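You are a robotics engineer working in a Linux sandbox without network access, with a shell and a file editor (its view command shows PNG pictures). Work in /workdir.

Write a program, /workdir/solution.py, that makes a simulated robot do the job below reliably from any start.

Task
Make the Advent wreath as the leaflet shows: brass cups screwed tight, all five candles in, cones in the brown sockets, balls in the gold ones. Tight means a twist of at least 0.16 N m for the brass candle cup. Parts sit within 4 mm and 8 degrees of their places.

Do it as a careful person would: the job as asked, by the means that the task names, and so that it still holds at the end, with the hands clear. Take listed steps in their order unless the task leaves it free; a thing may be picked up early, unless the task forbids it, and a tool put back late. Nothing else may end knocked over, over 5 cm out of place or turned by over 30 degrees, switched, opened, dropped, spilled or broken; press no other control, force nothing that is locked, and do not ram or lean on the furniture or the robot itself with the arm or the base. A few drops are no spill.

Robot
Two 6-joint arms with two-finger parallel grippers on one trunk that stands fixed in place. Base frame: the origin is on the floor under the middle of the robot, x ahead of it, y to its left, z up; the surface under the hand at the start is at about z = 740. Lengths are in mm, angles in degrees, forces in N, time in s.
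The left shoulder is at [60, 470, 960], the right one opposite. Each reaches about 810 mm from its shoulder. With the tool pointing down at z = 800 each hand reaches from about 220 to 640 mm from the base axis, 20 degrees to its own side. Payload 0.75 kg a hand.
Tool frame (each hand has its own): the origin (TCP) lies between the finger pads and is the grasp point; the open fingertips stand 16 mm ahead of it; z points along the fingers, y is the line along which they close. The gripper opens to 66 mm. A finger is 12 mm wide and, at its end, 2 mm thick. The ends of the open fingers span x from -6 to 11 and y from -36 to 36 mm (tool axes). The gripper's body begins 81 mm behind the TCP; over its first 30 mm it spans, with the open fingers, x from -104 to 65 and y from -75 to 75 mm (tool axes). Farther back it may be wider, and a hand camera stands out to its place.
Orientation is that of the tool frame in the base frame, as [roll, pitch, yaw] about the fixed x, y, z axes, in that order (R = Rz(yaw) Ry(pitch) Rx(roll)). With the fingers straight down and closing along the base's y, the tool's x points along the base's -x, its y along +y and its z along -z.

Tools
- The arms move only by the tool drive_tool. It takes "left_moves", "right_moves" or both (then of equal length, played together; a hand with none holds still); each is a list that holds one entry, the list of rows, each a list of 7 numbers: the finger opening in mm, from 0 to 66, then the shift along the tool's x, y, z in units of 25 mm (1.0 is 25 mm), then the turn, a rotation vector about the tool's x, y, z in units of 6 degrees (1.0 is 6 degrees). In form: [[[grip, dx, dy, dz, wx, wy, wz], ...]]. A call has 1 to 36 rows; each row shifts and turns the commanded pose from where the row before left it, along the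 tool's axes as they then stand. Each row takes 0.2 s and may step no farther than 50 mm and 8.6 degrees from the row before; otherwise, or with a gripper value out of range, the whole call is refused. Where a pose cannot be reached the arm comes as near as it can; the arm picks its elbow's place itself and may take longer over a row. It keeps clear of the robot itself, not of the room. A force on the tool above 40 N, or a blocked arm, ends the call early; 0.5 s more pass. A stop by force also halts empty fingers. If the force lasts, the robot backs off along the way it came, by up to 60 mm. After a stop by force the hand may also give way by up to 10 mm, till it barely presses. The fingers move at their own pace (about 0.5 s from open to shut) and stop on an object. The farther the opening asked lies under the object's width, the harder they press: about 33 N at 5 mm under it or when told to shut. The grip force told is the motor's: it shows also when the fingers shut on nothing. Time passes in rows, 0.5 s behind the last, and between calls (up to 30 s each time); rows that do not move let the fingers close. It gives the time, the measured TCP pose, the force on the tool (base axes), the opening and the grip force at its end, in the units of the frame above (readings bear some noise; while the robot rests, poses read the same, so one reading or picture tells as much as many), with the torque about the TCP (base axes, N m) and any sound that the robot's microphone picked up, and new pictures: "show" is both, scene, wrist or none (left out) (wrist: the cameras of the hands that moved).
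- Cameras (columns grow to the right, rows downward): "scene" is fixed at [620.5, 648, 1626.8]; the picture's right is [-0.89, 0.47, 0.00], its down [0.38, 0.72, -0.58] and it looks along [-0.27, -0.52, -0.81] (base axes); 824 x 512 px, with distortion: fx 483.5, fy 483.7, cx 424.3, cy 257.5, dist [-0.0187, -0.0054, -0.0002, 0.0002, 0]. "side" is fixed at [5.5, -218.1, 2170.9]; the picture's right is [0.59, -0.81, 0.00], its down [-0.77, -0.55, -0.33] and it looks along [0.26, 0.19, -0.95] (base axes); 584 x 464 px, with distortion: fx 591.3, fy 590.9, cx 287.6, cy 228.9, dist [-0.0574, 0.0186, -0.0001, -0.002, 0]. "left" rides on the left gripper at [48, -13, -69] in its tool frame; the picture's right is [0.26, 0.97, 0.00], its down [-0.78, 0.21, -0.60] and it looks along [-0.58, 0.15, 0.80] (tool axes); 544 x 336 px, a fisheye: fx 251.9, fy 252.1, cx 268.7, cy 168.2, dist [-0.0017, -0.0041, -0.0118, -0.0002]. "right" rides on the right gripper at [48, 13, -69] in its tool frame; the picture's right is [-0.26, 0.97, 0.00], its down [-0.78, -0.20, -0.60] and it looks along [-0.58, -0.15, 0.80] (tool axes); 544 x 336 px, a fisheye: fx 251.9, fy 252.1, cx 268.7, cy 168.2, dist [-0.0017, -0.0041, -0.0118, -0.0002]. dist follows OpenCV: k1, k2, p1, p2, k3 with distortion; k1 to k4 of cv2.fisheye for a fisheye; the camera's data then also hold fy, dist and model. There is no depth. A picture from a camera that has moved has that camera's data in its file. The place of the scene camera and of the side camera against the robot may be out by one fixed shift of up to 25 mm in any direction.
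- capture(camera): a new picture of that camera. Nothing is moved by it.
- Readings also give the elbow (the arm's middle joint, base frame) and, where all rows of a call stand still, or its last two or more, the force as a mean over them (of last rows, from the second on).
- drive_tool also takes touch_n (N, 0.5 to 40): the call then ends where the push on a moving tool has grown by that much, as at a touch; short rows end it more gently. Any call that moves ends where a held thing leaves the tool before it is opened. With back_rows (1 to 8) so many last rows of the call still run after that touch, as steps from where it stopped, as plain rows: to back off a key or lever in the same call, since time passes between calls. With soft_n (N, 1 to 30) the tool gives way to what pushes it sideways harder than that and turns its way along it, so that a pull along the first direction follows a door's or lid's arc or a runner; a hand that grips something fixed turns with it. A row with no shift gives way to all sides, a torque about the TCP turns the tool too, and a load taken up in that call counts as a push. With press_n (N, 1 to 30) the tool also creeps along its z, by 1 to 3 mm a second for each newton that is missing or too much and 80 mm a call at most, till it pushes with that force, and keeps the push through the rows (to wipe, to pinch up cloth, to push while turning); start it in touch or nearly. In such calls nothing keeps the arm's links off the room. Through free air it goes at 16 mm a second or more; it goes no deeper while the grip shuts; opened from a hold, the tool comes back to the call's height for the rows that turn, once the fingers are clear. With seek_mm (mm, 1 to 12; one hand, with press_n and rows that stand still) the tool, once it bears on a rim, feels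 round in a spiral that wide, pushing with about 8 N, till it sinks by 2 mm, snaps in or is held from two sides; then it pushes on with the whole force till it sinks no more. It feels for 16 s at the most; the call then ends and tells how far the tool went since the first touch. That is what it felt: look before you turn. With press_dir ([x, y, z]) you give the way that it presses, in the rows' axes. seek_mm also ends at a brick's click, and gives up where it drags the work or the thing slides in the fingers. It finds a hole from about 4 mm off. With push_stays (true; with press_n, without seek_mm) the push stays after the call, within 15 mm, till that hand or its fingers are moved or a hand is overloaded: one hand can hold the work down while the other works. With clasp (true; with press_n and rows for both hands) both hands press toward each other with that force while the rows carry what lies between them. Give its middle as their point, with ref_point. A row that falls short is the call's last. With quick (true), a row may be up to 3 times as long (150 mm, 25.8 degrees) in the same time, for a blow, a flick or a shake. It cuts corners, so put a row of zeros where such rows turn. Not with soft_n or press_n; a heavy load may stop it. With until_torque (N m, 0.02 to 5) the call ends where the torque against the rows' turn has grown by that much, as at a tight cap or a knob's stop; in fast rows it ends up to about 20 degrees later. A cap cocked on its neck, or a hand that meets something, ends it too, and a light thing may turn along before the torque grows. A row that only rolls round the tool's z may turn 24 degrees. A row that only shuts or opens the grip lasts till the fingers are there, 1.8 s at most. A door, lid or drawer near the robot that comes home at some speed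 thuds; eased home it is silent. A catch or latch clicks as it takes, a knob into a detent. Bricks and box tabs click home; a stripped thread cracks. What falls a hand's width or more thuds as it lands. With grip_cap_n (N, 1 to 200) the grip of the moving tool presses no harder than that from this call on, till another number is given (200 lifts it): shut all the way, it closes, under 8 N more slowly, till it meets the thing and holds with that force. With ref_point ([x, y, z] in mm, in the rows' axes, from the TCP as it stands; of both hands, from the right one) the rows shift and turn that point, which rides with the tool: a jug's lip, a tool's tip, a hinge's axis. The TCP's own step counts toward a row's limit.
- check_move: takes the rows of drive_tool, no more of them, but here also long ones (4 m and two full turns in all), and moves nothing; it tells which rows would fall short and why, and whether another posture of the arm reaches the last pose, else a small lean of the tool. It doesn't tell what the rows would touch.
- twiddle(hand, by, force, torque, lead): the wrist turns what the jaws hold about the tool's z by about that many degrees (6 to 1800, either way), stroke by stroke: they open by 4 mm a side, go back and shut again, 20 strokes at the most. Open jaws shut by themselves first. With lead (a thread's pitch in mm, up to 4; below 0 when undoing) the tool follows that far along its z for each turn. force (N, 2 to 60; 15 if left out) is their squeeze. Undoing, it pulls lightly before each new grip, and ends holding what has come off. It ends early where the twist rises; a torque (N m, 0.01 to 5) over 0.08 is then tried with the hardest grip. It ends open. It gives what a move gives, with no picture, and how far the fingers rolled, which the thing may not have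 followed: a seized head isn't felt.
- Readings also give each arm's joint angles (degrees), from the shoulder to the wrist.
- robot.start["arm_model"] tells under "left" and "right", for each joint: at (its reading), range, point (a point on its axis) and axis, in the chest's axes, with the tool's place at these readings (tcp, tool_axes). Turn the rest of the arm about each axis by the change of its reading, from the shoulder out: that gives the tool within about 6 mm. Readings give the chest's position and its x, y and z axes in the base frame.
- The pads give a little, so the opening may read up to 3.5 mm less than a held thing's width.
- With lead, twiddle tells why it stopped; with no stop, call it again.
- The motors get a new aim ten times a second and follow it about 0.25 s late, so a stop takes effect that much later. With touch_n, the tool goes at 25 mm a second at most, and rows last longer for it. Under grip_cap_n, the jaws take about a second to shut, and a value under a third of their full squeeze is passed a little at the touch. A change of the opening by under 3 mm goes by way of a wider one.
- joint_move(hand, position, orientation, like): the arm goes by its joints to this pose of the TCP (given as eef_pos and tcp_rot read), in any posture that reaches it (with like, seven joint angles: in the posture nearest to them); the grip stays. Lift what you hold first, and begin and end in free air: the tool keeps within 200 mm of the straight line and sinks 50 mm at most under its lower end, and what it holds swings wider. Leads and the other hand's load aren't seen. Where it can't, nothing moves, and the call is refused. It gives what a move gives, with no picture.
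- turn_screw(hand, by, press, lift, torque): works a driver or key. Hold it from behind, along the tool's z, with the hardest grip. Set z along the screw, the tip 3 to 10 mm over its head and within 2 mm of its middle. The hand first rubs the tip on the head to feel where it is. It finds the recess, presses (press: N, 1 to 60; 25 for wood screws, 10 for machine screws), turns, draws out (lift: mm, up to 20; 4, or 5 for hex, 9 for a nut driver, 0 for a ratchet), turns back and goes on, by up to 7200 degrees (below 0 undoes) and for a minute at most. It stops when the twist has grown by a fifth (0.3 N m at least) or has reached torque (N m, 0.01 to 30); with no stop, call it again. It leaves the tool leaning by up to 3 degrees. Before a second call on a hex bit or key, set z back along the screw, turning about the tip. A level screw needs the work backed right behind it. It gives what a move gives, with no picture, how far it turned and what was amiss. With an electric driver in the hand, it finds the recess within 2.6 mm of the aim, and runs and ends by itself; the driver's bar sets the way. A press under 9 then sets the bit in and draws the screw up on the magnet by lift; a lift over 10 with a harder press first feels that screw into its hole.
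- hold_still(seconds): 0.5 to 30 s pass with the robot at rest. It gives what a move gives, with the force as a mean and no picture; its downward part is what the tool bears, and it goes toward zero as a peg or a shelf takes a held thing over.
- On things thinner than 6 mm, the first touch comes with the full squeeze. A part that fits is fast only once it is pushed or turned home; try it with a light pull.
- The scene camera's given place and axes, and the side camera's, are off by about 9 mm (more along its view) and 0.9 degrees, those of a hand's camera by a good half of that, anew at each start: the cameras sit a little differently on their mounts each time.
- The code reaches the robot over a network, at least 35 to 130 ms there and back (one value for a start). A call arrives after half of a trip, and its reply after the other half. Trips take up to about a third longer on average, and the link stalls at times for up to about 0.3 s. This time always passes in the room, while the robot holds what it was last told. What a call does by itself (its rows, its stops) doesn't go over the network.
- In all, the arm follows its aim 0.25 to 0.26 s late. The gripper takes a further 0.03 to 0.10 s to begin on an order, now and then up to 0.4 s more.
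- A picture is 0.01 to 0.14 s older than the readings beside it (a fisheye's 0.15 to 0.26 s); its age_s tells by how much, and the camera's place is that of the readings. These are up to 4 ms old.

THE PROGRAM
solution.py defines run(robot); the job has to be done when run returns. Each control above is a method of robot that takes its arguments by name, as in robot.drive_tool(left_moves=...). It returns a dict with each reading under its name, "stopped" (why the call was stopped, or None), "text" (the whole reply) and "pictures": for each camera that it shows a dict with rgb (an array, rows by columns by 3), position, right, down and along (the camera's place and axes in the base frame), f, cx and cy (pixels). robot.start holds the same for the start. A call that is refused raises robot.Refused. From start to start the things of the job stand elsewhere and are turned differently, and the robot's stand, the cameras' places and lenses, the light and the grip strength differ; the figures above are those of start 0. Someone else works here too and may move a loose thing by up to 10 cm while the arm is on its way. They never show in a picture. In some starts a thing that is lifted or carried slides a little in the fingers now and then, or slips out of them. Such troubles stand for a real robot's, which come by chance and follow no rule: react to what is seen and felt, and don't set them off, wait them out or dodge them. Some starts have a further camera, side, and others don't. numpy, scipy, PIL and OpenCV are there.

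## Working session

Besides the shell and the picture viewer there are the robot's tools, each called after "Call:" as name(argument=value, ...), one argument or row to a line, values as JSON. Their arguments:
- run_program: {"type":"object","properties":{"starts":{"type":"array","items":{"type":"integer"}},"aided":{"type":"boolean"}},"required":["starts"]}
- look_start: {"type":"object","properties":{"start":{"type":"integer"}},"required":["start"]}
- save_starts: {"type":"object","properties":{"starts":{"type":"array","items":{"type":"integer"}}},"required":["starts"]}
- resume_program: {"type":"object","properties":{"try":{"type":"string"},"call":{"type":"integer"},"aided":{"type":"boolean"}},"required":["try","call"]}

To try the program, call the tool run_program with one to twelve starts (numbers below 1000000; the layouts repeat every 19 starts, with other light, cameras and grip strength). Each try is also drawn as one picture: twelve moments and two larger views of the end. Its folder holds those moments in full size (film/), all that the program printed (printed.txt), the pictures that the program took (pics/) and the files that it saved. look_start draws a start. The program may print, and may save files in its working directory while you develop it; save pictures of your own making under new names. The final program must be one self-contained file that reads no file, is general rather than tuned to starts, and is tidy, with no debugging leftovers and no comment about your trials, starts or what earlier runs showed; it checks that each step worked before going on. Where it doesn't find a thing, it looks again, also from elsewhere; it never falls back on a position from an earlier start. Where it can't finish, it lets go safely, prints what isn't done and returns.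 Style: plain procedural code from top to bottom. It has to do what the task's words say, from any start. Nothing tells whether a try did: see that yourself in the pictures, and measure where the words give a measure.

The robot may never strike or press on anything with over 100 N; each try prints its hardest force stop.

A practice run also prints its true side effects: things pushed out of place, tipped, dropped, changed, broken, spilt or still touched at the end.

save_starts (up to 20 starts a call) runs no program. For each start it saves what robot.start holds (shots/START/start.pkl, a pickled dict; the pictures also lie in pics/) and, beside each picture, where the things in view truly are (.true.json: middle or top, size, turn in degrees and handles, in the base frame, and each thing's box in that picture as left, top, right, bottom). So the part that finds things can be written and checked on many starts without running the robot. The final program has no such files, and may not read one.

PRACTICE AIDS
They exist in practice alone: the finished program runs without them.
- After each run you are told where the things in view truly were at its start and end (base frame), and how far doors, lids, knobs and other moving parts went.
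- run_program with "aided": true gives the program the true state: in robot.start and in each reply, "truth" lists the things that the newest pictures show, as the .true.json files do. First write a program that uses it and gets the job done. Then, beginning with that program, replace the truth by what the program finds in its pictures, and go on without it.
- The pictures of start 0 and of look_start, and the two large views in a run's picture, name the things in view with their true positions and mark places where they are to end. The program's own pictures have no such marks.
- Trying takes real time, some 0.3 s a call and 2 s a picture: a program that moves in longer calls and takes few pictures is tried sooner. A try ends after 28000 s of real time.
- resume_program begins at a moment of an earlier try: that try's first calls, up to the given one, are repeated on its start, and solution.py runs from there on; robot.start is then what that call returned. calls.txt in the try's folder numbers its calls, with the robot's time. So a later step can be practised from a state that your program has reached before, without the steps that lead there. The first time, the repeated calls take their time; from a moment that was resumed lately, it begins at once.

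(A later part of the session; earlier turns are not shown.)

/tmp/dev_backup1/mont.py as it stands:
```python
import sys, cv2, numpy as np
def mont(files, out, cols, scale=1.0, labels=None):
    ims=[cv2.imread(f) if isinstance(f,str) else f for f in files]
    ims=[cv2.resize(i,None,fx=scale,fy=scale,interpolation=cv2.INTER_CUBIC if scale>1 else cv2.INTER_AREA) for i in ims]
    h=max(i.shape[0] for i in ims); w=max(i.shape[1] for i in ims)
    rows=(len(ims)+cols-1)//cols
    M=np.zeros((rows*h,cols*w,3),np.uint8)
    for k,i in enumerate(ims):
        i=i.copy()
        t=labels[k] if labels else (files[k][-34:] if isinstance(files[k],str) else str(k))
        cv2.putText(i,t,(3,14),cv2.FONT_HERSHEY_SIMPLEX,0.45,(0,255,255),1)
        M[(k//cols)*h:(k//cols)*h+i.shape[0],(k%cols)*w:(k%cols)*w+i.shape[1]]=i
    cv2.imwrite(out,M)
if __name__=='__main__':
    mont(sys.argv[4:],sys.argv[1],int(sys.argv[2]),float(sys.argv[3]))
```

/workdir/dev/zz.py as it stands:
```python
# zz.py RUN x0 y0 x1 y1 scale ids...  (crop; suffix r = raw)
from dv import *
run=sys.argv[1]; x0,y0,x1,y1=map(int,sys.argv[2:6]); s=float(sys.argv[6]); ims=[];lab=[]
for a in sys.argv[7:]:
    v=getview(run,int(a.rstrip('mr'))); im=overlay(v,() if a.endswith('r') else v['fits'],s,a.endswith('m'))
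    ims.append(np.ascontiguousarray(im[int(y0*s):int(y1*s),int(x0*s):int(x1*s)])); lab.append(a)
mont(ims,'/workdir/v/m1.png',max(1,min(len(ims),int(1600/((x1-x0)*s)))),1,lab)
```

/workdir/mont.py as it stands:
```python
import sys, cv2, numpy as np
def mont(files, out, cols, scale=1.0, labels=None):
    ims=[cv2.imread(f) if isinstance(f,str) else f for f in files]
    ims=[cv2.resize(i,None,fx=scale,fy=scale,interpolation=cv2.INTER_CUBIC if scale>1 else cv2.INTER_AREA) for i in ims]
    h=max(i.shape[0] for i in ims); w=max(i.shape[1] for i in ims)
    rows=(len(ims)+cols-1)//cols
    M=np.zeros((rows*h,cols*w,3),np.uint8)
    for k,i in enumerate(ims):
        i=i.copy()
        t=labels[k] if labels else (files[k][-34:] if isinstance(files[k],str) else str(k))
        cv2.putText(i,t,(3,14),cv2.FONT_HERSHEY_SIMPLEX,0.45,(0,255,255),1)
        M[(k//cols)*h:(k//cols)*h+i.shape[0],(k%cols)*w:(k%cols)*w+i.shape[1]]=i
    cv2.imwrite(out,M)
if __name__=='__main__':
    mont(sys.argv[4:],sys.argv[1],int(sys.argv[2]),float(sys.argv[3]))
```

Call:
run_program(
  starts=[16,17,18,5,7,8,13,15],
  aided=true,
)

```text
start 16: the program ran to its end; ended at 1432 s after 1126 calls; force stops 0; side effects: none; picture: runs/018_start16/film.png
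truly, at the start (base frame, mm): fir wreath ring middle [427.0, -62.0, 759.0], turned -92.0 degrees; red candle middle [525.0, -294.0, 821.0], turned -93.0 degrees; pine cone pick middle [297.0, 156.0, 775.0], turned -175.0 degrees; gold ball pick middle [414.0, 149.0, 774.0], turned 21.0 degrees; red candle middle [522.0, -350.0, 821.0], turned -93.0 degrees; pine cone pick middle [502.0, 153.0, 775.0], turned -51.0 degrees; gold ball pick middle [618.0, 286.0, 773.0], turned 178.0 degrees; red candle middle [518.0, -406.0, 821.0], turned -93.0 degrees; pine cone pick middle [419.0, 422.0, 775.0], turned -113.0 degrees; gold ball pick middle [598.0, 158.0, 774.0], turned -100.0 degrees; red candle middle [515.0, -462.0, 821.0], turned -93.0 degrees; pine cone pick middle [297.0, 433.0, 775.0], turned 92.0 degrees; gold ball pick middle [495.0, 405.0, 774.0], turned 21.0 degrees; white pillar candle middle [430.0, -307.0, 790.0], turned -14.0 degrees; brass candle cup middle [293.0, -437.0, 758.0], turned -146.0 degrees; brass candle cup middle [245.0, -363.0, 758.0], turned 56.0 degrees
truly, at the end (base frame, mm): fir wreath ring middle [427.0, -59.0, 759.0], turned -89.0 degrees; red candle middle [341.0, -147.0, 850.0], turned -65.0 degrees; pine cone pick middle [544.0, -91.0, 795.0], turned 169.0 degrees; gold ball pick middle [459.0, -175.0, 794.0], turned -43.0 degrees; red candle middle [514.0, -145.0, 850.0], turned -102.0 degrees; pine cone pick middle [308.0, -27.0, 795.0], turned 176.0 degrees; gold ball pick middle [310.0, -92.0, 793.0], turned 132.0 degrees; red candle middle [340.0, 26.0, 850.0], turned -72.0 degrees; pine cone pick middle [397.0, -177.0, 795.0], turned 163.0 degrees; gold ball pick middle [542.0, -26.0, 793.0], turned -160.0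 degrees; red candle middle [512.0, 28.0, 850.0], turned -81.0 degrees; pine cone pick middle [458.0, 59.0, 795.0], turned -34.0 degrees; gold ball pick middle [394.0, 58.0, 793.0], turned -67.0 degrees; white pillar candle middle [428.0, -59.0, 801.0], turned 10.0 degrees; brass candle cup middle [514.0, -144.0, 780.0], turned -137.0 degrees; brass candle cup middle [512.0, 28.0, 780.0], turned 14.0 degrees
Trouble: the candle does not sit right

start 17: the program ran to its end; ended at 2627 s after 1893 calls; force stops 0; side effects: none; picture: runs/018_start17/film.png
truly, at the start (base frame, mm): fir wreath ring middle [439.0, -51.0, 759.0], turned -91.0 degrees; red candle middle [525.0, -271.0, 821.0], turned -90.0 degrees; pine cone pick middle [484.0, 210.0, 775.0], turned -121.0 degrees; gold ball pick middle [224.0, 193.0, 774.0], turned 97.0 degrees; red candle middle [525.0, -327.0, 821.0], turned -90.0 degrees; pine cone pick middle [402.0, 173.0, 775.0], turned -23.0 degrees; gold ball pick middle [662.0, 300.0, 773.0], turned 78.0 degrees; red candle middle [525.0, -383.0, 821.0], turned -90.0 degrees; pine cone pick middle [580.0, 168.0, 775.0], turned 95.0 degrees; gold ball pick middle [396.0, 409.0, 774.0], turned 47.0 degrees; red candle middle [525.0, -439.0, 821.0], turned -90.0 degrees; pine cone pick middle [330.0, 451.0, 775.0], turned 107.0 degrees; gold ball pick middle [586.0, 246.0, 774.0], turned -122.0 degrees; white pillar candle middle [402.0, -498.0, 790.0], turned -7.0 degrees; brass candle cup middle [355.0, -272.0, 758.0], turned 70.0 degrees; brass candle cup middle [281.0, -308.0, 758.0], turned -143.0 degrees
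truly, at the end (base frame, mm): fir wreath ring middle [442.0, -40.0, 759.0], turned -94.0 degrees; red candle middle [312.0, -256.0, 815.0], turned 157.0 degrees; pine cone pick middle [325.0, -1.0, 795.0], turned 119.0 degrees; gold ball pick middle [418.0, 80.0, 793.0], turned -163.0 degrees; red candle middle [350.0, -120.0, 850.0], turned -88.0 degrees; pine cone pick middle [404.0, -154.0, 795.0], turned -120.0 degrees; gold ball pick middle [561.0, -16.0, 793.0], turned 105.0 degrees; red candle middle [522.0, -131.0, 850.0], turned -95.0 degrees; pine cone pick middle [558.0, -79.0, 795.0], turned 68.0 degrees; gold ball pick middle [322.0, -63.0, 793.0], turned -65.0 degrees; red candle middle [361.0, 52.0, 850.0], turned -65.0 degrees; pine cone pick middle [481.0, 76.0, 795.0], turned -6.0 degrees; gold ball pick middle [467.0, -160.0, 794.0], turned -166.0 degrees; white pillar candle middle [442.0, -39.0, 801.0], turned 15.0 degrees; brass candle cup middle [350.0, -120.0, 780.0], turned 33.0 degrees; brass candle cup middle [362.0, 52.0, 780.0], turned 143.0 degrees
Trouble: the ring was not found
Trouble: the ring was not found
Trouble: the ring was not found
Trouble: the ring was not found
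Trouble: the ring was not found
Trouble: the ring was not found
Trouble: the ring was not found
Not done: red candles in the cups (1 missing)

start 18: the program ran to its end; ended at 1448 s after 1127 calls; force stops 0; side effects: none; picture: runs/018_start18/film.png
truly, at the start (base frame, mm): fir wreath ring middle [417.0, -66.0, 759.0], turned -92.0 degrees; red candle middle [525.0, -286.0, 821.0], turned -93.0 degrees; pine cone pick middle [292.0, 159.0, 775.0], turned -174.0 degrees; gold ball pick middle [421.0, 166.0, 774.0], turned -22.0 degrees; red candle middle [522.0, -342.0, 821.0], turned -93.0 degrees; pine cone pick middle [547.0, 409.0, 775.0], turned -99.0 degrees; gold ball pick middle [269.0, 418.0, 773.0], turned 81.0 degrees; red candle middle [519.0, -398.0, 821.0], turned -93.0 degrees; pine cone pick middle [486.0, 423.0, 775.0], turned -19.0 degrees; gold ball pick middle [613.0, 357.0, 774.0], turned -59.0 degrees; red candle middle [515.0, -454.0, 821.0], turned -93.0 degrees; pine cone pick middle [648.0, 231.0, 775.0], turned -62.0 degrees; gold ball pick middle [494.0, 173.0, 774.0], turned 93.0 degrees; white pillar candle middle [439.0, -413.0, 790.0], turned 99.0 degrees; brass candle cup middle [399.0, -496.0, 758.0], turned -72.0 degrees; brass candle cup middle [429.0, -273.0, 758.0], turned 81.0 degrees
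truly, at the end (base frame, mm): fir wreath ring middle [423.0, -66.0, 759.0], turned -89.0 degrees; red candle middle [338.0, -154.0, 850.0], turned -66.0 degrees; pine cone pick middle [541.0, -96.0, 795.0], turned -176.0 degrees; gold ball pick middle [305.0, -100.0, 793.0], turned -95.0 degrees; red candle middle [510.0, -152.0, 850.0], turned -103.0 degrees; pine cone pick middle [304.0, -37.0, 795.0], turned 159.0 degrees; gold ball pick middle [390.0, 50.0, 794.0], turned -48.0 degrees; red candle middle [335.0, 19.0, 850.0], turned -71.0 degrees; pine cone pick middle [453.0, 50.0, 795.0], turned -121.0 degrees; gold ball pick middle [454.0, -184.0, 794.0], turned -178.0 degrees; red candle middle [508.0, 21.0, 850.0], turned -66.0 degrees; pine cone pick middle [393.0, -184.0, 795.0], turned -56.0 degrees; gold ball pick middle [540.0, -32.0, 793.0], turned -12.0 degrees; white pillar candle middle [423.0, -66.0, 801.0], turned 140.0 degrees; brass candle cup middle [507.0, 21.0, 780.0], turned 0.0 degrees; brass candle cup middle [335.0, 19.0, 780.0], turned 127.0 degrees

start 5: the program ran to its end; ended at 1405 s after 1076 calls; force stops 0; side effects: none; picture: runs/018_start5/film.png
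truly, at the start (base frame, mm): fir wreath ring middle [409.0, -99.0, 759.0], turned -93.0 degrees; red candle middle [523.0, -326.0, 821.0], turned -90.0 degrees; pine cone pick middle [522.0, 344.0, 775.0], turned -93.0 degrees; gold ball pick middle [453.0, 329.0, 774.0], turned -2.0 degrees; red candle middle [524.0, -382.0, 821.0], turned -90.0 degrees; pine cone pick middle [380.0, 110.0, 775.0], turned -4.0 degrees; gold ball pick middle [317.0, 132.0, 753.0], turned 64.0 degrees; red candle middle [524.0, -438.0, 821.0], turned -90.0 degrees; pine cone pick middle [339.0, 391.0, 775.0], turned 122.0 degrees; gold ball pick middle [602.0, 152.0, 774.0], turned 135.0 degrees; red candle middle [524.0, -494.0, 821.0], turned -90.0 degrees; pine cone pick middle [328.0, 330.0, 775.0], turned 87.0 degrees; gold ball pick middle [612.0, 261.0, 774.0], turned 6.0 degrees; white pillar candle middle [289.0, -610.0, 790.0], turned 62.0 degrees; brass candle cup middle [314.0, -317.0, 758.0], turned 107.0 degrees; brass candle cup middle [398.0, -604.0, 758.0], turned -92.0 degrees
truly, at the end (base frame, mm): fir wreath ring middle [417.0, -90.0, 759.0], turned -91.0 degrees; red candle middle [329.0, -174.0, 850.0], turned -60.0 degrees; pine cone pick middle [383.0, -206.0, 795.0], turned -161.0 degrees; gold ball pick middle [389.0, 29.0, 793.0], turned -96.0 degrees; red candle middle [501.0, -178.0, 850.0], turned -97.0 degrees; pine cone pick middle [535.0, -124.0, 795.0], turned -14.0 degrees; gold ball pick middle [447.0, -207.0, 794.0], turned -111.0 degrees; red candle middle [333.0, -2.0, 850.0], turned -80.0 degrees; pine cone pick middle [301.0, -56.0, 795.0], turned -32.0 degrees; gold ball pick middle [536.0, -61.0, 793.0], turned 111.0 degrees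; red candle middle [505.0, -6.0, 850.0], turned -71.0 degrees; pine cone pick middle [450.0, 26.0, 795.0], turned -24.0 degrees; gold ball pick middle [300.0, -121.0, 794.0], turned -41.0 degrees; white pillar candle middle [418.0, -90.0, 801.0], turned 139.0 degrees; brass candle cup middle [506.0, -6.0, 780.0], turned 170.0 degrees; brass candle cup middle [333.0, -2.0, 780.0], turned -2.0 degrees

start 7: the program ran to its end; ended at 6640 s after 6339 calls; force stops 0; side effects: none; picture: runs/018_start7/film.png
truly, at the start (base frame, mm): fir wreath ring middle [431.0, -3.0, 759.0], turned -93.0 degrees; red candle middle [577.0, -236.0, 821.0], turned -80.0 degrees; pine cone pick middle [344.0, 217.0, 775.0], turned 85.0 degrees; gold ball pick middle [400.0, 216.0, 774.0], turned 5.0 degrees; red candle middle [586.0, -291.0, 821.0], turned -80.0 degrees; pine cone pick middle [600.0, 302.0, 775.0], turned 155.0 degrees; gold ball pick middle [483.0, 451.0, 773.0], turned -145.0 degrees; red candle middle [595.0, -347.0, 821.0], turned -80.0 degrees; pine cone pick middle [294.0, 485.0, 775.0], turned -134.0 degrees; gold ball pick middle [408.0, 484.0, 774.0], turned 47.0 degrees; red candle middle [605.0, -402.0, 821.0], turned -80.0 degrees; pine cone pick middle [595.0, 228.0, 775.0], turned 84.0 degrees; gold ball pick middle [478.0, 221.0, 774.0], turned 94.0 degrees; white pillar candle middle [486.0, -379.0, 790.0], turned -51.0 degrees; brass candle cup middle [291.0, -236.0, 758.0], turned 42.0 degrees; brass candle cup middle [347.0, -419.0, 758.0], turned 145.0 degrees
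truly, at the end (base frame, mm): fir wreath ring middle [433.0, -2.0, 759.0], turned -94.0 degrees; red candle middle [577.0, -236.0, 821.0], turned -81.0 degrees; pine cone pick middle [473.0, 114.0, 795.0], turned 26.0 degrees; gold ball pick middle [553.0, 21.0, 793.0], turned -61.0 degrees; red candle middle [586.0, -291.0, 821.0], turned -81.0 degrees; pine cone pick middle [394.0, -118.0, 795.0], turned 68.0 degrees; gold ball pick middle [315.0, -27.0, 793.0], turned 99.0 degrees; red candle middle [595.0, -347.0, 821.0], turned -81.0 degrees; pine cone pick middle [318.0, 37.0, 795.0], turned 44.0 degrees; gold ball pick middle [408.0, 116.0, 793.0], turned -71.0 degrees; red candle middle [341.0, -82.0, 850.0], turned -68.0 degrees; pine cone pick middle [549.0, -44.0, 795.0], turned 99.0 degrees; gold ball pick middle [458.0, -124.0, 793.0], turned -90.0 degrees; white pillar candle middle [433.0, -2.0, 801.0], turned -13.0 degrees; brass candle cup middle [291.0, -236.0, 758.0], turned 42.0 degrees; brass candle cup middle [347.0, -419.0, 758.0], turned 145.0 degrees
Trouble: a cup is not where it was thought to be
Trouble: the right hand cannot reach [441.   1. 807.]
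Trouble: the right hand cannot reach [440.   0. 797.]
Trouble: the right hand cannot reach [440.   0. 795.]
Trouble: the right hand cannot reach [441.   0. 806.]
Trouble: the right hand cannot reach [440.   0. 803.]
Trouble: the right hand cannot reach [440.   0. 797.]
Trouble: the ball does not sit right
Trouble: the stem of the held ball does not show
Trouble: the candle does not sit right
Trouble: the candle does not sit right
Trouble: the candle does not sit right
Not done: brass cups screwed tight (3 missing)
Not done: red candles in the cups (4 missing)

start 8: the program ran to its end; ended at 1417 s after 1031 calls; force stops 0; side effects: none; picture: runs/018_start8/film.png
truly, at the start (base frame, mm): fir wreath ring middle [377.0, -67.0, 759.0], turned -90.0 degrees; red candle middle [525.0, -271.0, 821.0], turned -90.0 degrees; pine cone pick middle [234.0, 389.0, 775.0], turned 148.0 degrees; gold ball pick middle [624.0, 426.0, 774.0], turned -113.0 degrees; red candle middle [525.0, -327.0, 821.0], turned -90.0 degrees; pine cone pick middle [458.0, 396.0, 775.0], turned -101.0 degrees; gold ball pick middle [534.0, 206.0, 773.0], turned -117.0 degrees; red candle middle [525.0, -383.0, 821.0], turned -90.0 degrees; pine cone pick middle [395.0, 421.0, 775.0], turned 50.0 degrees; gold ball pick middle [642.0, 154.0, 774.0], turned 179.0 degrees; red candle middle [525.0, -439.0, 821.0], turned -90.0 degrees; pine cone pick middle [384.0, 145.0, 775.0], turned 155.0 degrees; gold ball pick middle [688.0, 268.0, 774.0], turned -109.0 degrees; white pillar candle middle [251.0, -561.0, 790.0], turned 75.0 degrees; brass candle cup middle [426.0, -454.0, 758.0], turned 15.0 degrees; brass candle cup middle [326.0, -470.0, 758.0], turned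 -108.0 degrees
truly, at the end (base frame, mm): fir wreath ring middle [389.0, -54.0, 759.0], turned -87.0 degrees; red candle middle [308.0, -146.0, 850.0], turned -65.0 degrees; pine cone pick middle [412.0, 65.0, 795.0], turned -130.0 degrees; gold ball pick middle [429.0, -170.0, 793.0], turned -157.0 degrees; red candle middle [480.0, -135.0, 850.0], turned -98.0 degrees; pine cone pick middle [508.0, -78.0, 795.0], turned 146.0 degrees; gold ball pick middle [273.0, -93.0, 793.0], turned -157.0 degrees; red candle middle [297.0, 27.0, 850.0], turned -67.0 degrees; pine cone pick middle [269.0, -29.0, 795.0], turned 65.0 degrees; gold ball pick middle [507.0, -16.0, 793.0], turned 160.0 degrees; red candle middle [470.0, 37.0, 850.0], turned -60.0 degrees; pine cone pick middle [366.0, -173.0, 795.0], turned 94.0 degrees; gold ball pick middle [351.0, 62.0, 793.0], turned -172.0 degrees; white pillar candle middle [389.0, -54.0, 801.0], turned 150.0 degrees; brass candle cup middle [480.0, -135.0, 780.0], turned 62.0 degrees; brass candle cup middle [470.0, 37.0, 780.0], turned -22.0 degrees

start 13: the program ran to its end; ended at 1547 s after 1165 calls; force stops 0; side effects: none; picture: runs/018_start13/film.png
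truly, at the start (base frame, mm): fir wreath ring middle [386.0, -63.0, 759.0], turned -92.0 degrees; red candle middle [526.0, -273.0, 821.0], turned -81.0 degrees; pine cone pick middle [288.0, 158.0, 775.0], turned -29.0 degrees; gold ball pick middle [386.0, 418.0, 774.0], turned 90.0 degrees; red candle middle [535.0, -329.0, 821.0], turned -81.0 degrees; pine cone pick middle [575.0, 423.0, 775.0], turned -137.0 degrees; gold ball pick middle [571.0, 264.0, 773.0], turned 87.0 degrees; red candle middle [543.0, -384.0, 821.0], turned -81.0 degrees; pine cone pick middle [579.0, 197.0, 775.0], turned -130.0 degrees; gold ball pick middle [467.0, 427.0, 774.0], turned -29.0 degrees; red candle middle [551.0, -439.0, 821.0], turned -81.0 degrees; pine cone pick middle [449.0, 148.0, 775.0], turned -10.0 degrees; gold ball pick middle [348.0, 149.0, 774.0], turned 93.0 degrees; white pillar candle middle [332.0, -401.0, 790.0], turned 76.0 degrees; brass candle cup middle [309.0, -589.0, 758.0], turned -29.0 degrees; brass candle cup middle [412.0, -393.0, 758.0], turned 88.0 degrees
truly, at the end (base frame, mm): fir wreath ring middle [394.0, -61.0, 759.0], turned -89.0 degrees; red candle middle [309.0, -148.0, 850.0], turned -52.0 degrees; pine cone pick middle [513.0, -93.0, 795.0], turned -13.0 degrees; gold ball pick middle [363.0, 56.0, 794.0], turned 121.0 degrees; red candle middle [481.0, -146.0, 850.0], turned -91.0 degrees; pine cone pick middle [422.0, 57.0, 795.0], turned -151.0 degrees; gold ball pick middle [512.0, -27.0, 793.0], turned 107.0 degrees; red candle middle [306.0, 24.0, 850.0], turned -73.0 degrees; pine cone pick middle [365.0, -177.0, 795.0], turned -178.0 degrees; gold ball pick middle [275.0, -95.0, 794.0], turned -31.0 degrees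; red candle middle [479.0, 27.0, 850.0], turned -53.0 degrees; pine cone pick middle [275.0, -31.0, 795.0], turned 8.0 degrees; gold ball pick middle [427.0, -177.0, 793.0], turned 22.0 degrees; white pillar candle middle [394.0, -60.0, 801.0], turned 113.0 degrees; brass candle cup middle [309.0, -148.0, 780.0], turned 43.0 degrees; brass candle cup middle [306.0, 24.0, 780.0], turned 151.0 degrees
Trouble: a cup is not where it was thought to be
Trouble: a cup is not where it was thought to be
Trouble: the candle does not sit right

start 15: the program ran to its end; ended at 1494 s after 1141 calls; force stops 0; side effects: none; picture: runs/018_start15/film.png
truly, at the start (base frame, mm): fir wreath ring middle [375.0, -46.0, 759.0], turned -93.0 degrees; red candle middle [517.0, -302.0, 821.0], turned -90.0 degrees; pine cone pick middle [255.0, 403.0, 775.0], turned -84.0 degrees; gold ball pick middle [596.0, 192.0, 774.0], turned 98.0 degrees; red candle middle [518.0, -358.0, 821.0], turned -90.0 degrees; pine cone pick middle [529.0, 360.0, 775.0], turned 164.0 degrees; gold ball pick middle [501.0, 435.0, 773.0], turned 97.0 degrees; red candle middle [518.0, -414.0, 821.0], turned -90.0 degrees; pine cone pick middle [284.0, 175.0, 775.0], turned 45.0 degrees; gold ball pick middle [488.0, 164.0, 774.0], turned 31.0 degrees; red candle middle [518.0, -470.0, 821.0], turned -90.0 degrees; pine cone pick middle [378.0, 157.0, 775.0], turned -23.0 degrees; gold ball pick middle [537.0, 273.0, 774.0], turned -123.0 degrees; white pillar candle middle [347.0, -396.0, 790.0], turned -173.0 degrees; brass candle cup middle [397.0, -263.0, 758.0], turned -101.0 degrees; brass candle cup middle [617.0, -393.0, 758.0], turned 15.0 degrees
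truly, at the end (base frame, mm): fir wreath ring middle [384.0, -40.0, 759.0], turned -89.0 degrees; red candle middle [298.0, -127.0, 850.0], turned -55.0 degrees; pine cone pick middle [266.0, -11.0, 795.0], turned -27.0 degrees; gold ball pick middle [419.0, -158.0, 793.0], turned 22.0 degrees; red candle middle [471.0, -125.0, 850.0], turned -95.0 degrees; pine cone pick middle [413.0, 79.0, 795.0], turned 85.0 degrees; gold ball pick middle [267.0, -75.0, 793.0], turned 78.0 degrees; red candle middle [296.0, 45.0, 850.0], turned -78.0 degrees; pine cone pick middle [502.0, -70.0, 795.0], turned 61.0 degrees; gold ball pick middle [503.0, -8.0, 793.0], turned 64.0 degrees; red candle middle [469.0, 48.0, 850.0], turned -55.0 degrees; pine cone pick middle [354.0, -158.0, 795.0], turned 35.0 degrees; gold ball pick middle [352.0, 77.0, 794.0], turned -137.0 degrees; white pillar candle middle [383.0, -39.0, 801.0], turned -105.0 degrees; brass candle cup middle [296.0, 45.0, 780.0], turned -88.0 degrees; brass candle cup middle [299.0, -127.0, 780.0], turned 58.0 degrees
Trouble: a part slipped out of the right hand
Trouble: the candle does not sit right
```

```bash
cd /workdir/dev; ./lg 018_start17 'lower|box|leaflet|locate' 130 | awk '/pick (left|right) candle/{on=1} on' | head -22 | cut -d' ' -f3- | sed -E 's/sp\[[^]]*\]//' | cut -c1-110; echo; grep -h -B1 "does not sit" /workdir/runs/018_start*/debug.txt | grep placed | sed -E 's/ +/ /g; s/\[\(.fir.*//; s/sp\[[^]]*\]//' | cut -c1-120; grep -E "ring turn|dish|turned" /workdir/runs/018_start7/debug.txt | head -3 | cut -c1-100
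```

```text
pick right candle [529.77 -445.26 745.31] [0. 0. 1.] None 20
gripped 16.10 33.20
place right candle 5
landmarks 2.83 3.23
#171 right held candle [n201 s0.97 p[368. 49.8 825.6] ] [201, 198] [29.43 -0. 93.13] [27.13 -1.52 91.88]
#171 right ring [n131 s0.81 p[455.1 -45.2 740.1] ] [-0.02 0.03 -4.15]
#172 right held candle [n198 s0.97 p[372.9 44.5 804.2] ] [198, 197] [27.13 -1.52 91.88] [27.37 -1.3 91.1
#172 right ring [n140 s0.77 p[455. -45.1 740.3] ] [-0. 0.01 -4.14]
try candle [0.87 1.2 -19.75]
#173 right ring [n159 s0.84 p[455.5 -45.4 740.1] ] [-0.05 0.02 -4.18]
#173 placed candle [n120 s0.84 p[375.9 48.8 776.1] ] [0.18 1.86 1.13] 0.52 [('fir wr', [443.0, -41.0, 7
pick right candle [529.5 -389.92 745.68] [0. 0. 1.] None 10
gripped 16.00 33.40
place right candle 11
landmarks 2.17 2.93
#176 right held candle [n175 s0.98 p[534.3 -133.7 829.5] ] [175, 163] [12.56 -0. 96.69] [12.9 -0.95 95.
#176 right ring [n135 s0.78 p[453.3 -47.5 739.6] ] [-0.07 0.05 -3.96]
#177 right held candle [n174 s0.98 p[531.6 -137.3 806.3] ] [174, 174] [12.9 -0.95 95.67] [12.96 -0.97 9
#177 right ring [n125 s0.75 p[453.4 -47.8 739.6] ] [-0.07 0.08 -3.97]
try candle [0.27 1.1 -18.74]
#178 right ring [n110 s0.79 p[453.8 -47.7 739.8] ] [-0.05 0. -4.02]
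#178 placed candle [n130 s0.87 p[531.9 -140.1 777.7] ] [-1.91 -0.28 2.67] 0.42 [('fir wr', [443.0, -41.0

c952 t1281 #184 placed candle [n130 s0.86 p[485.8 21. 775.9] ] [ 3.59 -6.1 0.93] 3.09 
c989 t1302 #178 placed candle [n123 s0.81 p[ 464. -129.2 781.2] ] [-3.28 -2.46 6.24] 0.44 
c905 t1163 #154 placed candle [n134 s0.91 p[522.2 22. 775.5] ] [ 6.41 -7.17 0.45] 3.55 
c803 t1158 #195 placed ball [n5 s0.05 p[ 462.7 -118.4 759.9] ] [ 0.01 0.56 -0.07] 0.12 
c2929 t3284 #498 placed candle [n134 s0.94 p[353. -88.3 776.6] ] [ 4.68 -7.9 1.56] 3.92 
c5246 t5526 #787 placed candle [n124 s0.89 p[352. -87.8 776.2] ] [ 4.04 -7.81 1.19] 3.41 
c5473 t5777 #826 placed candle [n123 s0.87 p[351.4 -87.6 775.8] ] [ 3.33 -7.59 0.84] 3.20 
c217 t326  ring turn -0.81 -105.00 [('fir wr', [433.0, -2.0, 759.0], -94.0, 0, [740.0, 778.0])]
c269 t395  ring turn -0.83 -105.00 [('fir wr', [433.0, -2.0, 759.0], -94.0, 0, [740.0, 778.0])]
c320 t485  ring turn -0.83 -105.00 [('fir wr', [433.0, -2.0, 759.0], -94.0, 0, [740.0, 778.0])]
```

```bash
cd /workdir/dev; grep -B9 -m1 "TROUBLE" /workdir/runs/018_start17/debug.txt | grep -v follow | sed -E 's/ +/ /g; s/\[\(.fir.*//; s/sp\[[^]]*\]//' | cut -c1-110; grep -E "pick |place |TROUBLE" /workdir/runs/018_start17/debug.txt | tail -12 | sed -E 's/ +/ /g' | cut -c1-80; python3 dv.py 018_start16 2 1 184; cp ../v/m1.png /tmp/a.png; python3 dv.py 018_start15 2 1 178; cp ../v/m1.png /tmp/b.png; python3 dv.py 018_start7 2 1 195;  cp ../v/m1.png /tmp/c.png; i=$(grep -B9 -m1 "TROUBLE" /workdir/runs/018_start17/debug.txt | grep -o '#[0-9]*' | tail -1 | tr -d '#'); python3 dv.py 018_start17 2 1 ${i}m; python3 -c "
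import cv2,numpy as np
a=[cv2.imread(f)[:336,:544] for f in ('/tmp/a.png','/tmp/b.png','/tmp/c.png','/workdir/v/m1.png')]; cv2.imwrite('/workdir/v/m1.png',np.vstack([np.hstack(a[:2]),np.hstack(a[2:])]))"
```

```text
c1095 t1460 miss [-1.13 -0.03 -0.41]
c1096 t1462 gripped 16.10 32.40
c1097 t1463 place right candle 2
c1097 t1463 landmarks 0.00 0.00
c1100 t1471 #189 right held candle [n162 s0.99 p[520. -35.6 866. ] ] [162, 165] [67.68 -0. 69.65] [69.01 -0.02
c1100 t1471 #189 right ring [n0 s0.00 p[453.6 -45.8 740. ] ] [ 0. 0. -4.03]
c1103 t1476 TROUBLE the ring was not found
c1540 t2106 place right candle 2
c1546 t2119 TROUBLE the ring was not found
c1604 t2195 pick right candle [ 319.62 -258.75 740.19] [0. 0. 1.] None 60
c1624 t2236 pick right candle [ 282.07 -435.01 750.85] [ 0.87 -0.5 -0.02] None 5
c1634 t2246 place right candle 2
c1646 t2268 TROUBLE the ring was not found
c1704 t2345 pick right candle [ 315.81 -254.21 740.15] [0. 0. 1.] None 60
c1722 t2385 pick right candle [ 282.07 -435.01 750.85] [ 0.87 -0.5 -0.02] None 5
c1732 t2394 place right candle 2
c1756 t2436 TROUBLE the ring was not found
c1813 t2517 pick left cone [336.56 -4.3 760. ] [0. 0. 1.] 6 40
c1826 t2542 place left cone 6
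```

View /workdir/v/m1.png

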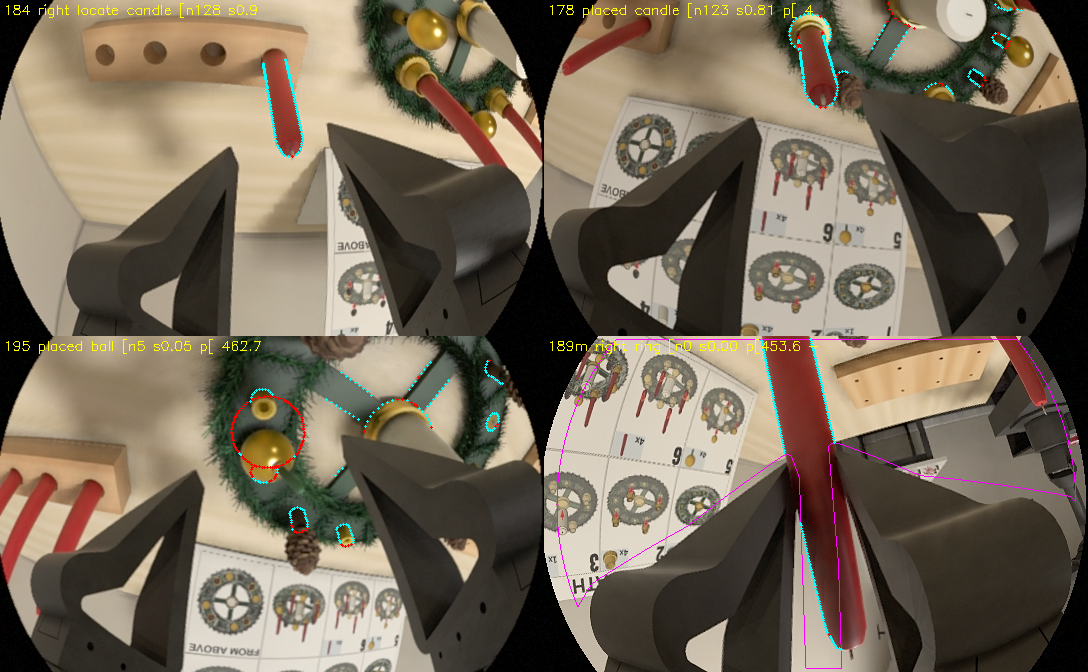

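```bash
cd /workdir/dev; grep -B34 -m1 "#195 placed" /workdir/runs/018_start7/debug.txt | grep -v -E "follow|miss|landm" | sed -E 's/ +/ /g; s/\[\(.fir.*//; s/sp\[[^]]*\]//' | cut -d' ' -f3- | cut -c1-165 | tail -22;  python3 zz.py 018_start7 170 0 380 190 1.9 192 193 194
```

```text
pick right ball [319.59 -23.4 760. ] [0. 0. 1.] 7 20
#190 right locate ball [n85 s0.89 p[318.7 -23. 759. ] ] [319.59 -23.4 760. ] [-0.01 0. 1. ]
#191 right locate ball [n140 s0.90 p[319.4 -23.4 759.3] ] [318.65 -23.03 759.01] [-0.01 0.01 1. ]
gripped 35.80 21.80
#192 right held ball [n132 s0.94 p[323.9 -15. 805.4] ] [-148, -146, 132, -120, -88, -101, -80, -112] SLID [16.73 -0.54 49.1 ] [ 7.67 -1.7 51.53] [-0.16 0.03 -0.99] 3
place right ball 10
#193 right held ball [n111 s0.79 p[ 465.2 -119. 804.2] ] [111, 111, 121] [ 7.67 -1.7 51.53] [ 7.67 -1.7 51.53] [-0.16 0.03 -0.99] 35.80
#193 right ring [n123 s0.84 p[439.9 0.9 740.7] ] [ 0.01 0.04 -4.08]
#194 right held ball [n114 s0.81 p[ 463.2 -119.4 785.3] ] [114, 123, 144] [ 7.67 -1.7 51.53] [ 7.67 -1.7 51.53] [-0.16 0.03 -0.99] 35.80
#194 right ring [n126 s0.85 p[439.3 0.7 740.4] ] [-0.03 0.03 -4.09]
lower [-0.58 0.32 -0.29] [-1.8 -1.5 0.9]
lower [-0.9 0.08 -4.81] [-1.3 -1.4 2.1]
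lower [-0.51 0.19 -9.42] [-3.1 -2.3 0.9]
lower [ -0.06 0.55 -13.92] [-3.2 -2.1 1.4]
lower [ -1.2 -0.58 -18.97] [-2.9 -2.5 1.9]
lower [ 0.65 0.88 -22.22] [-2. -0.8 3.9]
lower [ 1.42 1.66 -23.39] [-1.8 -0.1 3.5]
try ball [ 1.12 1.4 -23.39]
#195 right ring [n134 s0.78 p[439.4 0.8 740.9] ] [ 0.05 -0.04 -3.99]
#195 placed ball [n5 s0.05 p[ 462.7 -118.4 759.9] ] [ 0.01 0.56 -0.07] 0.12 
```

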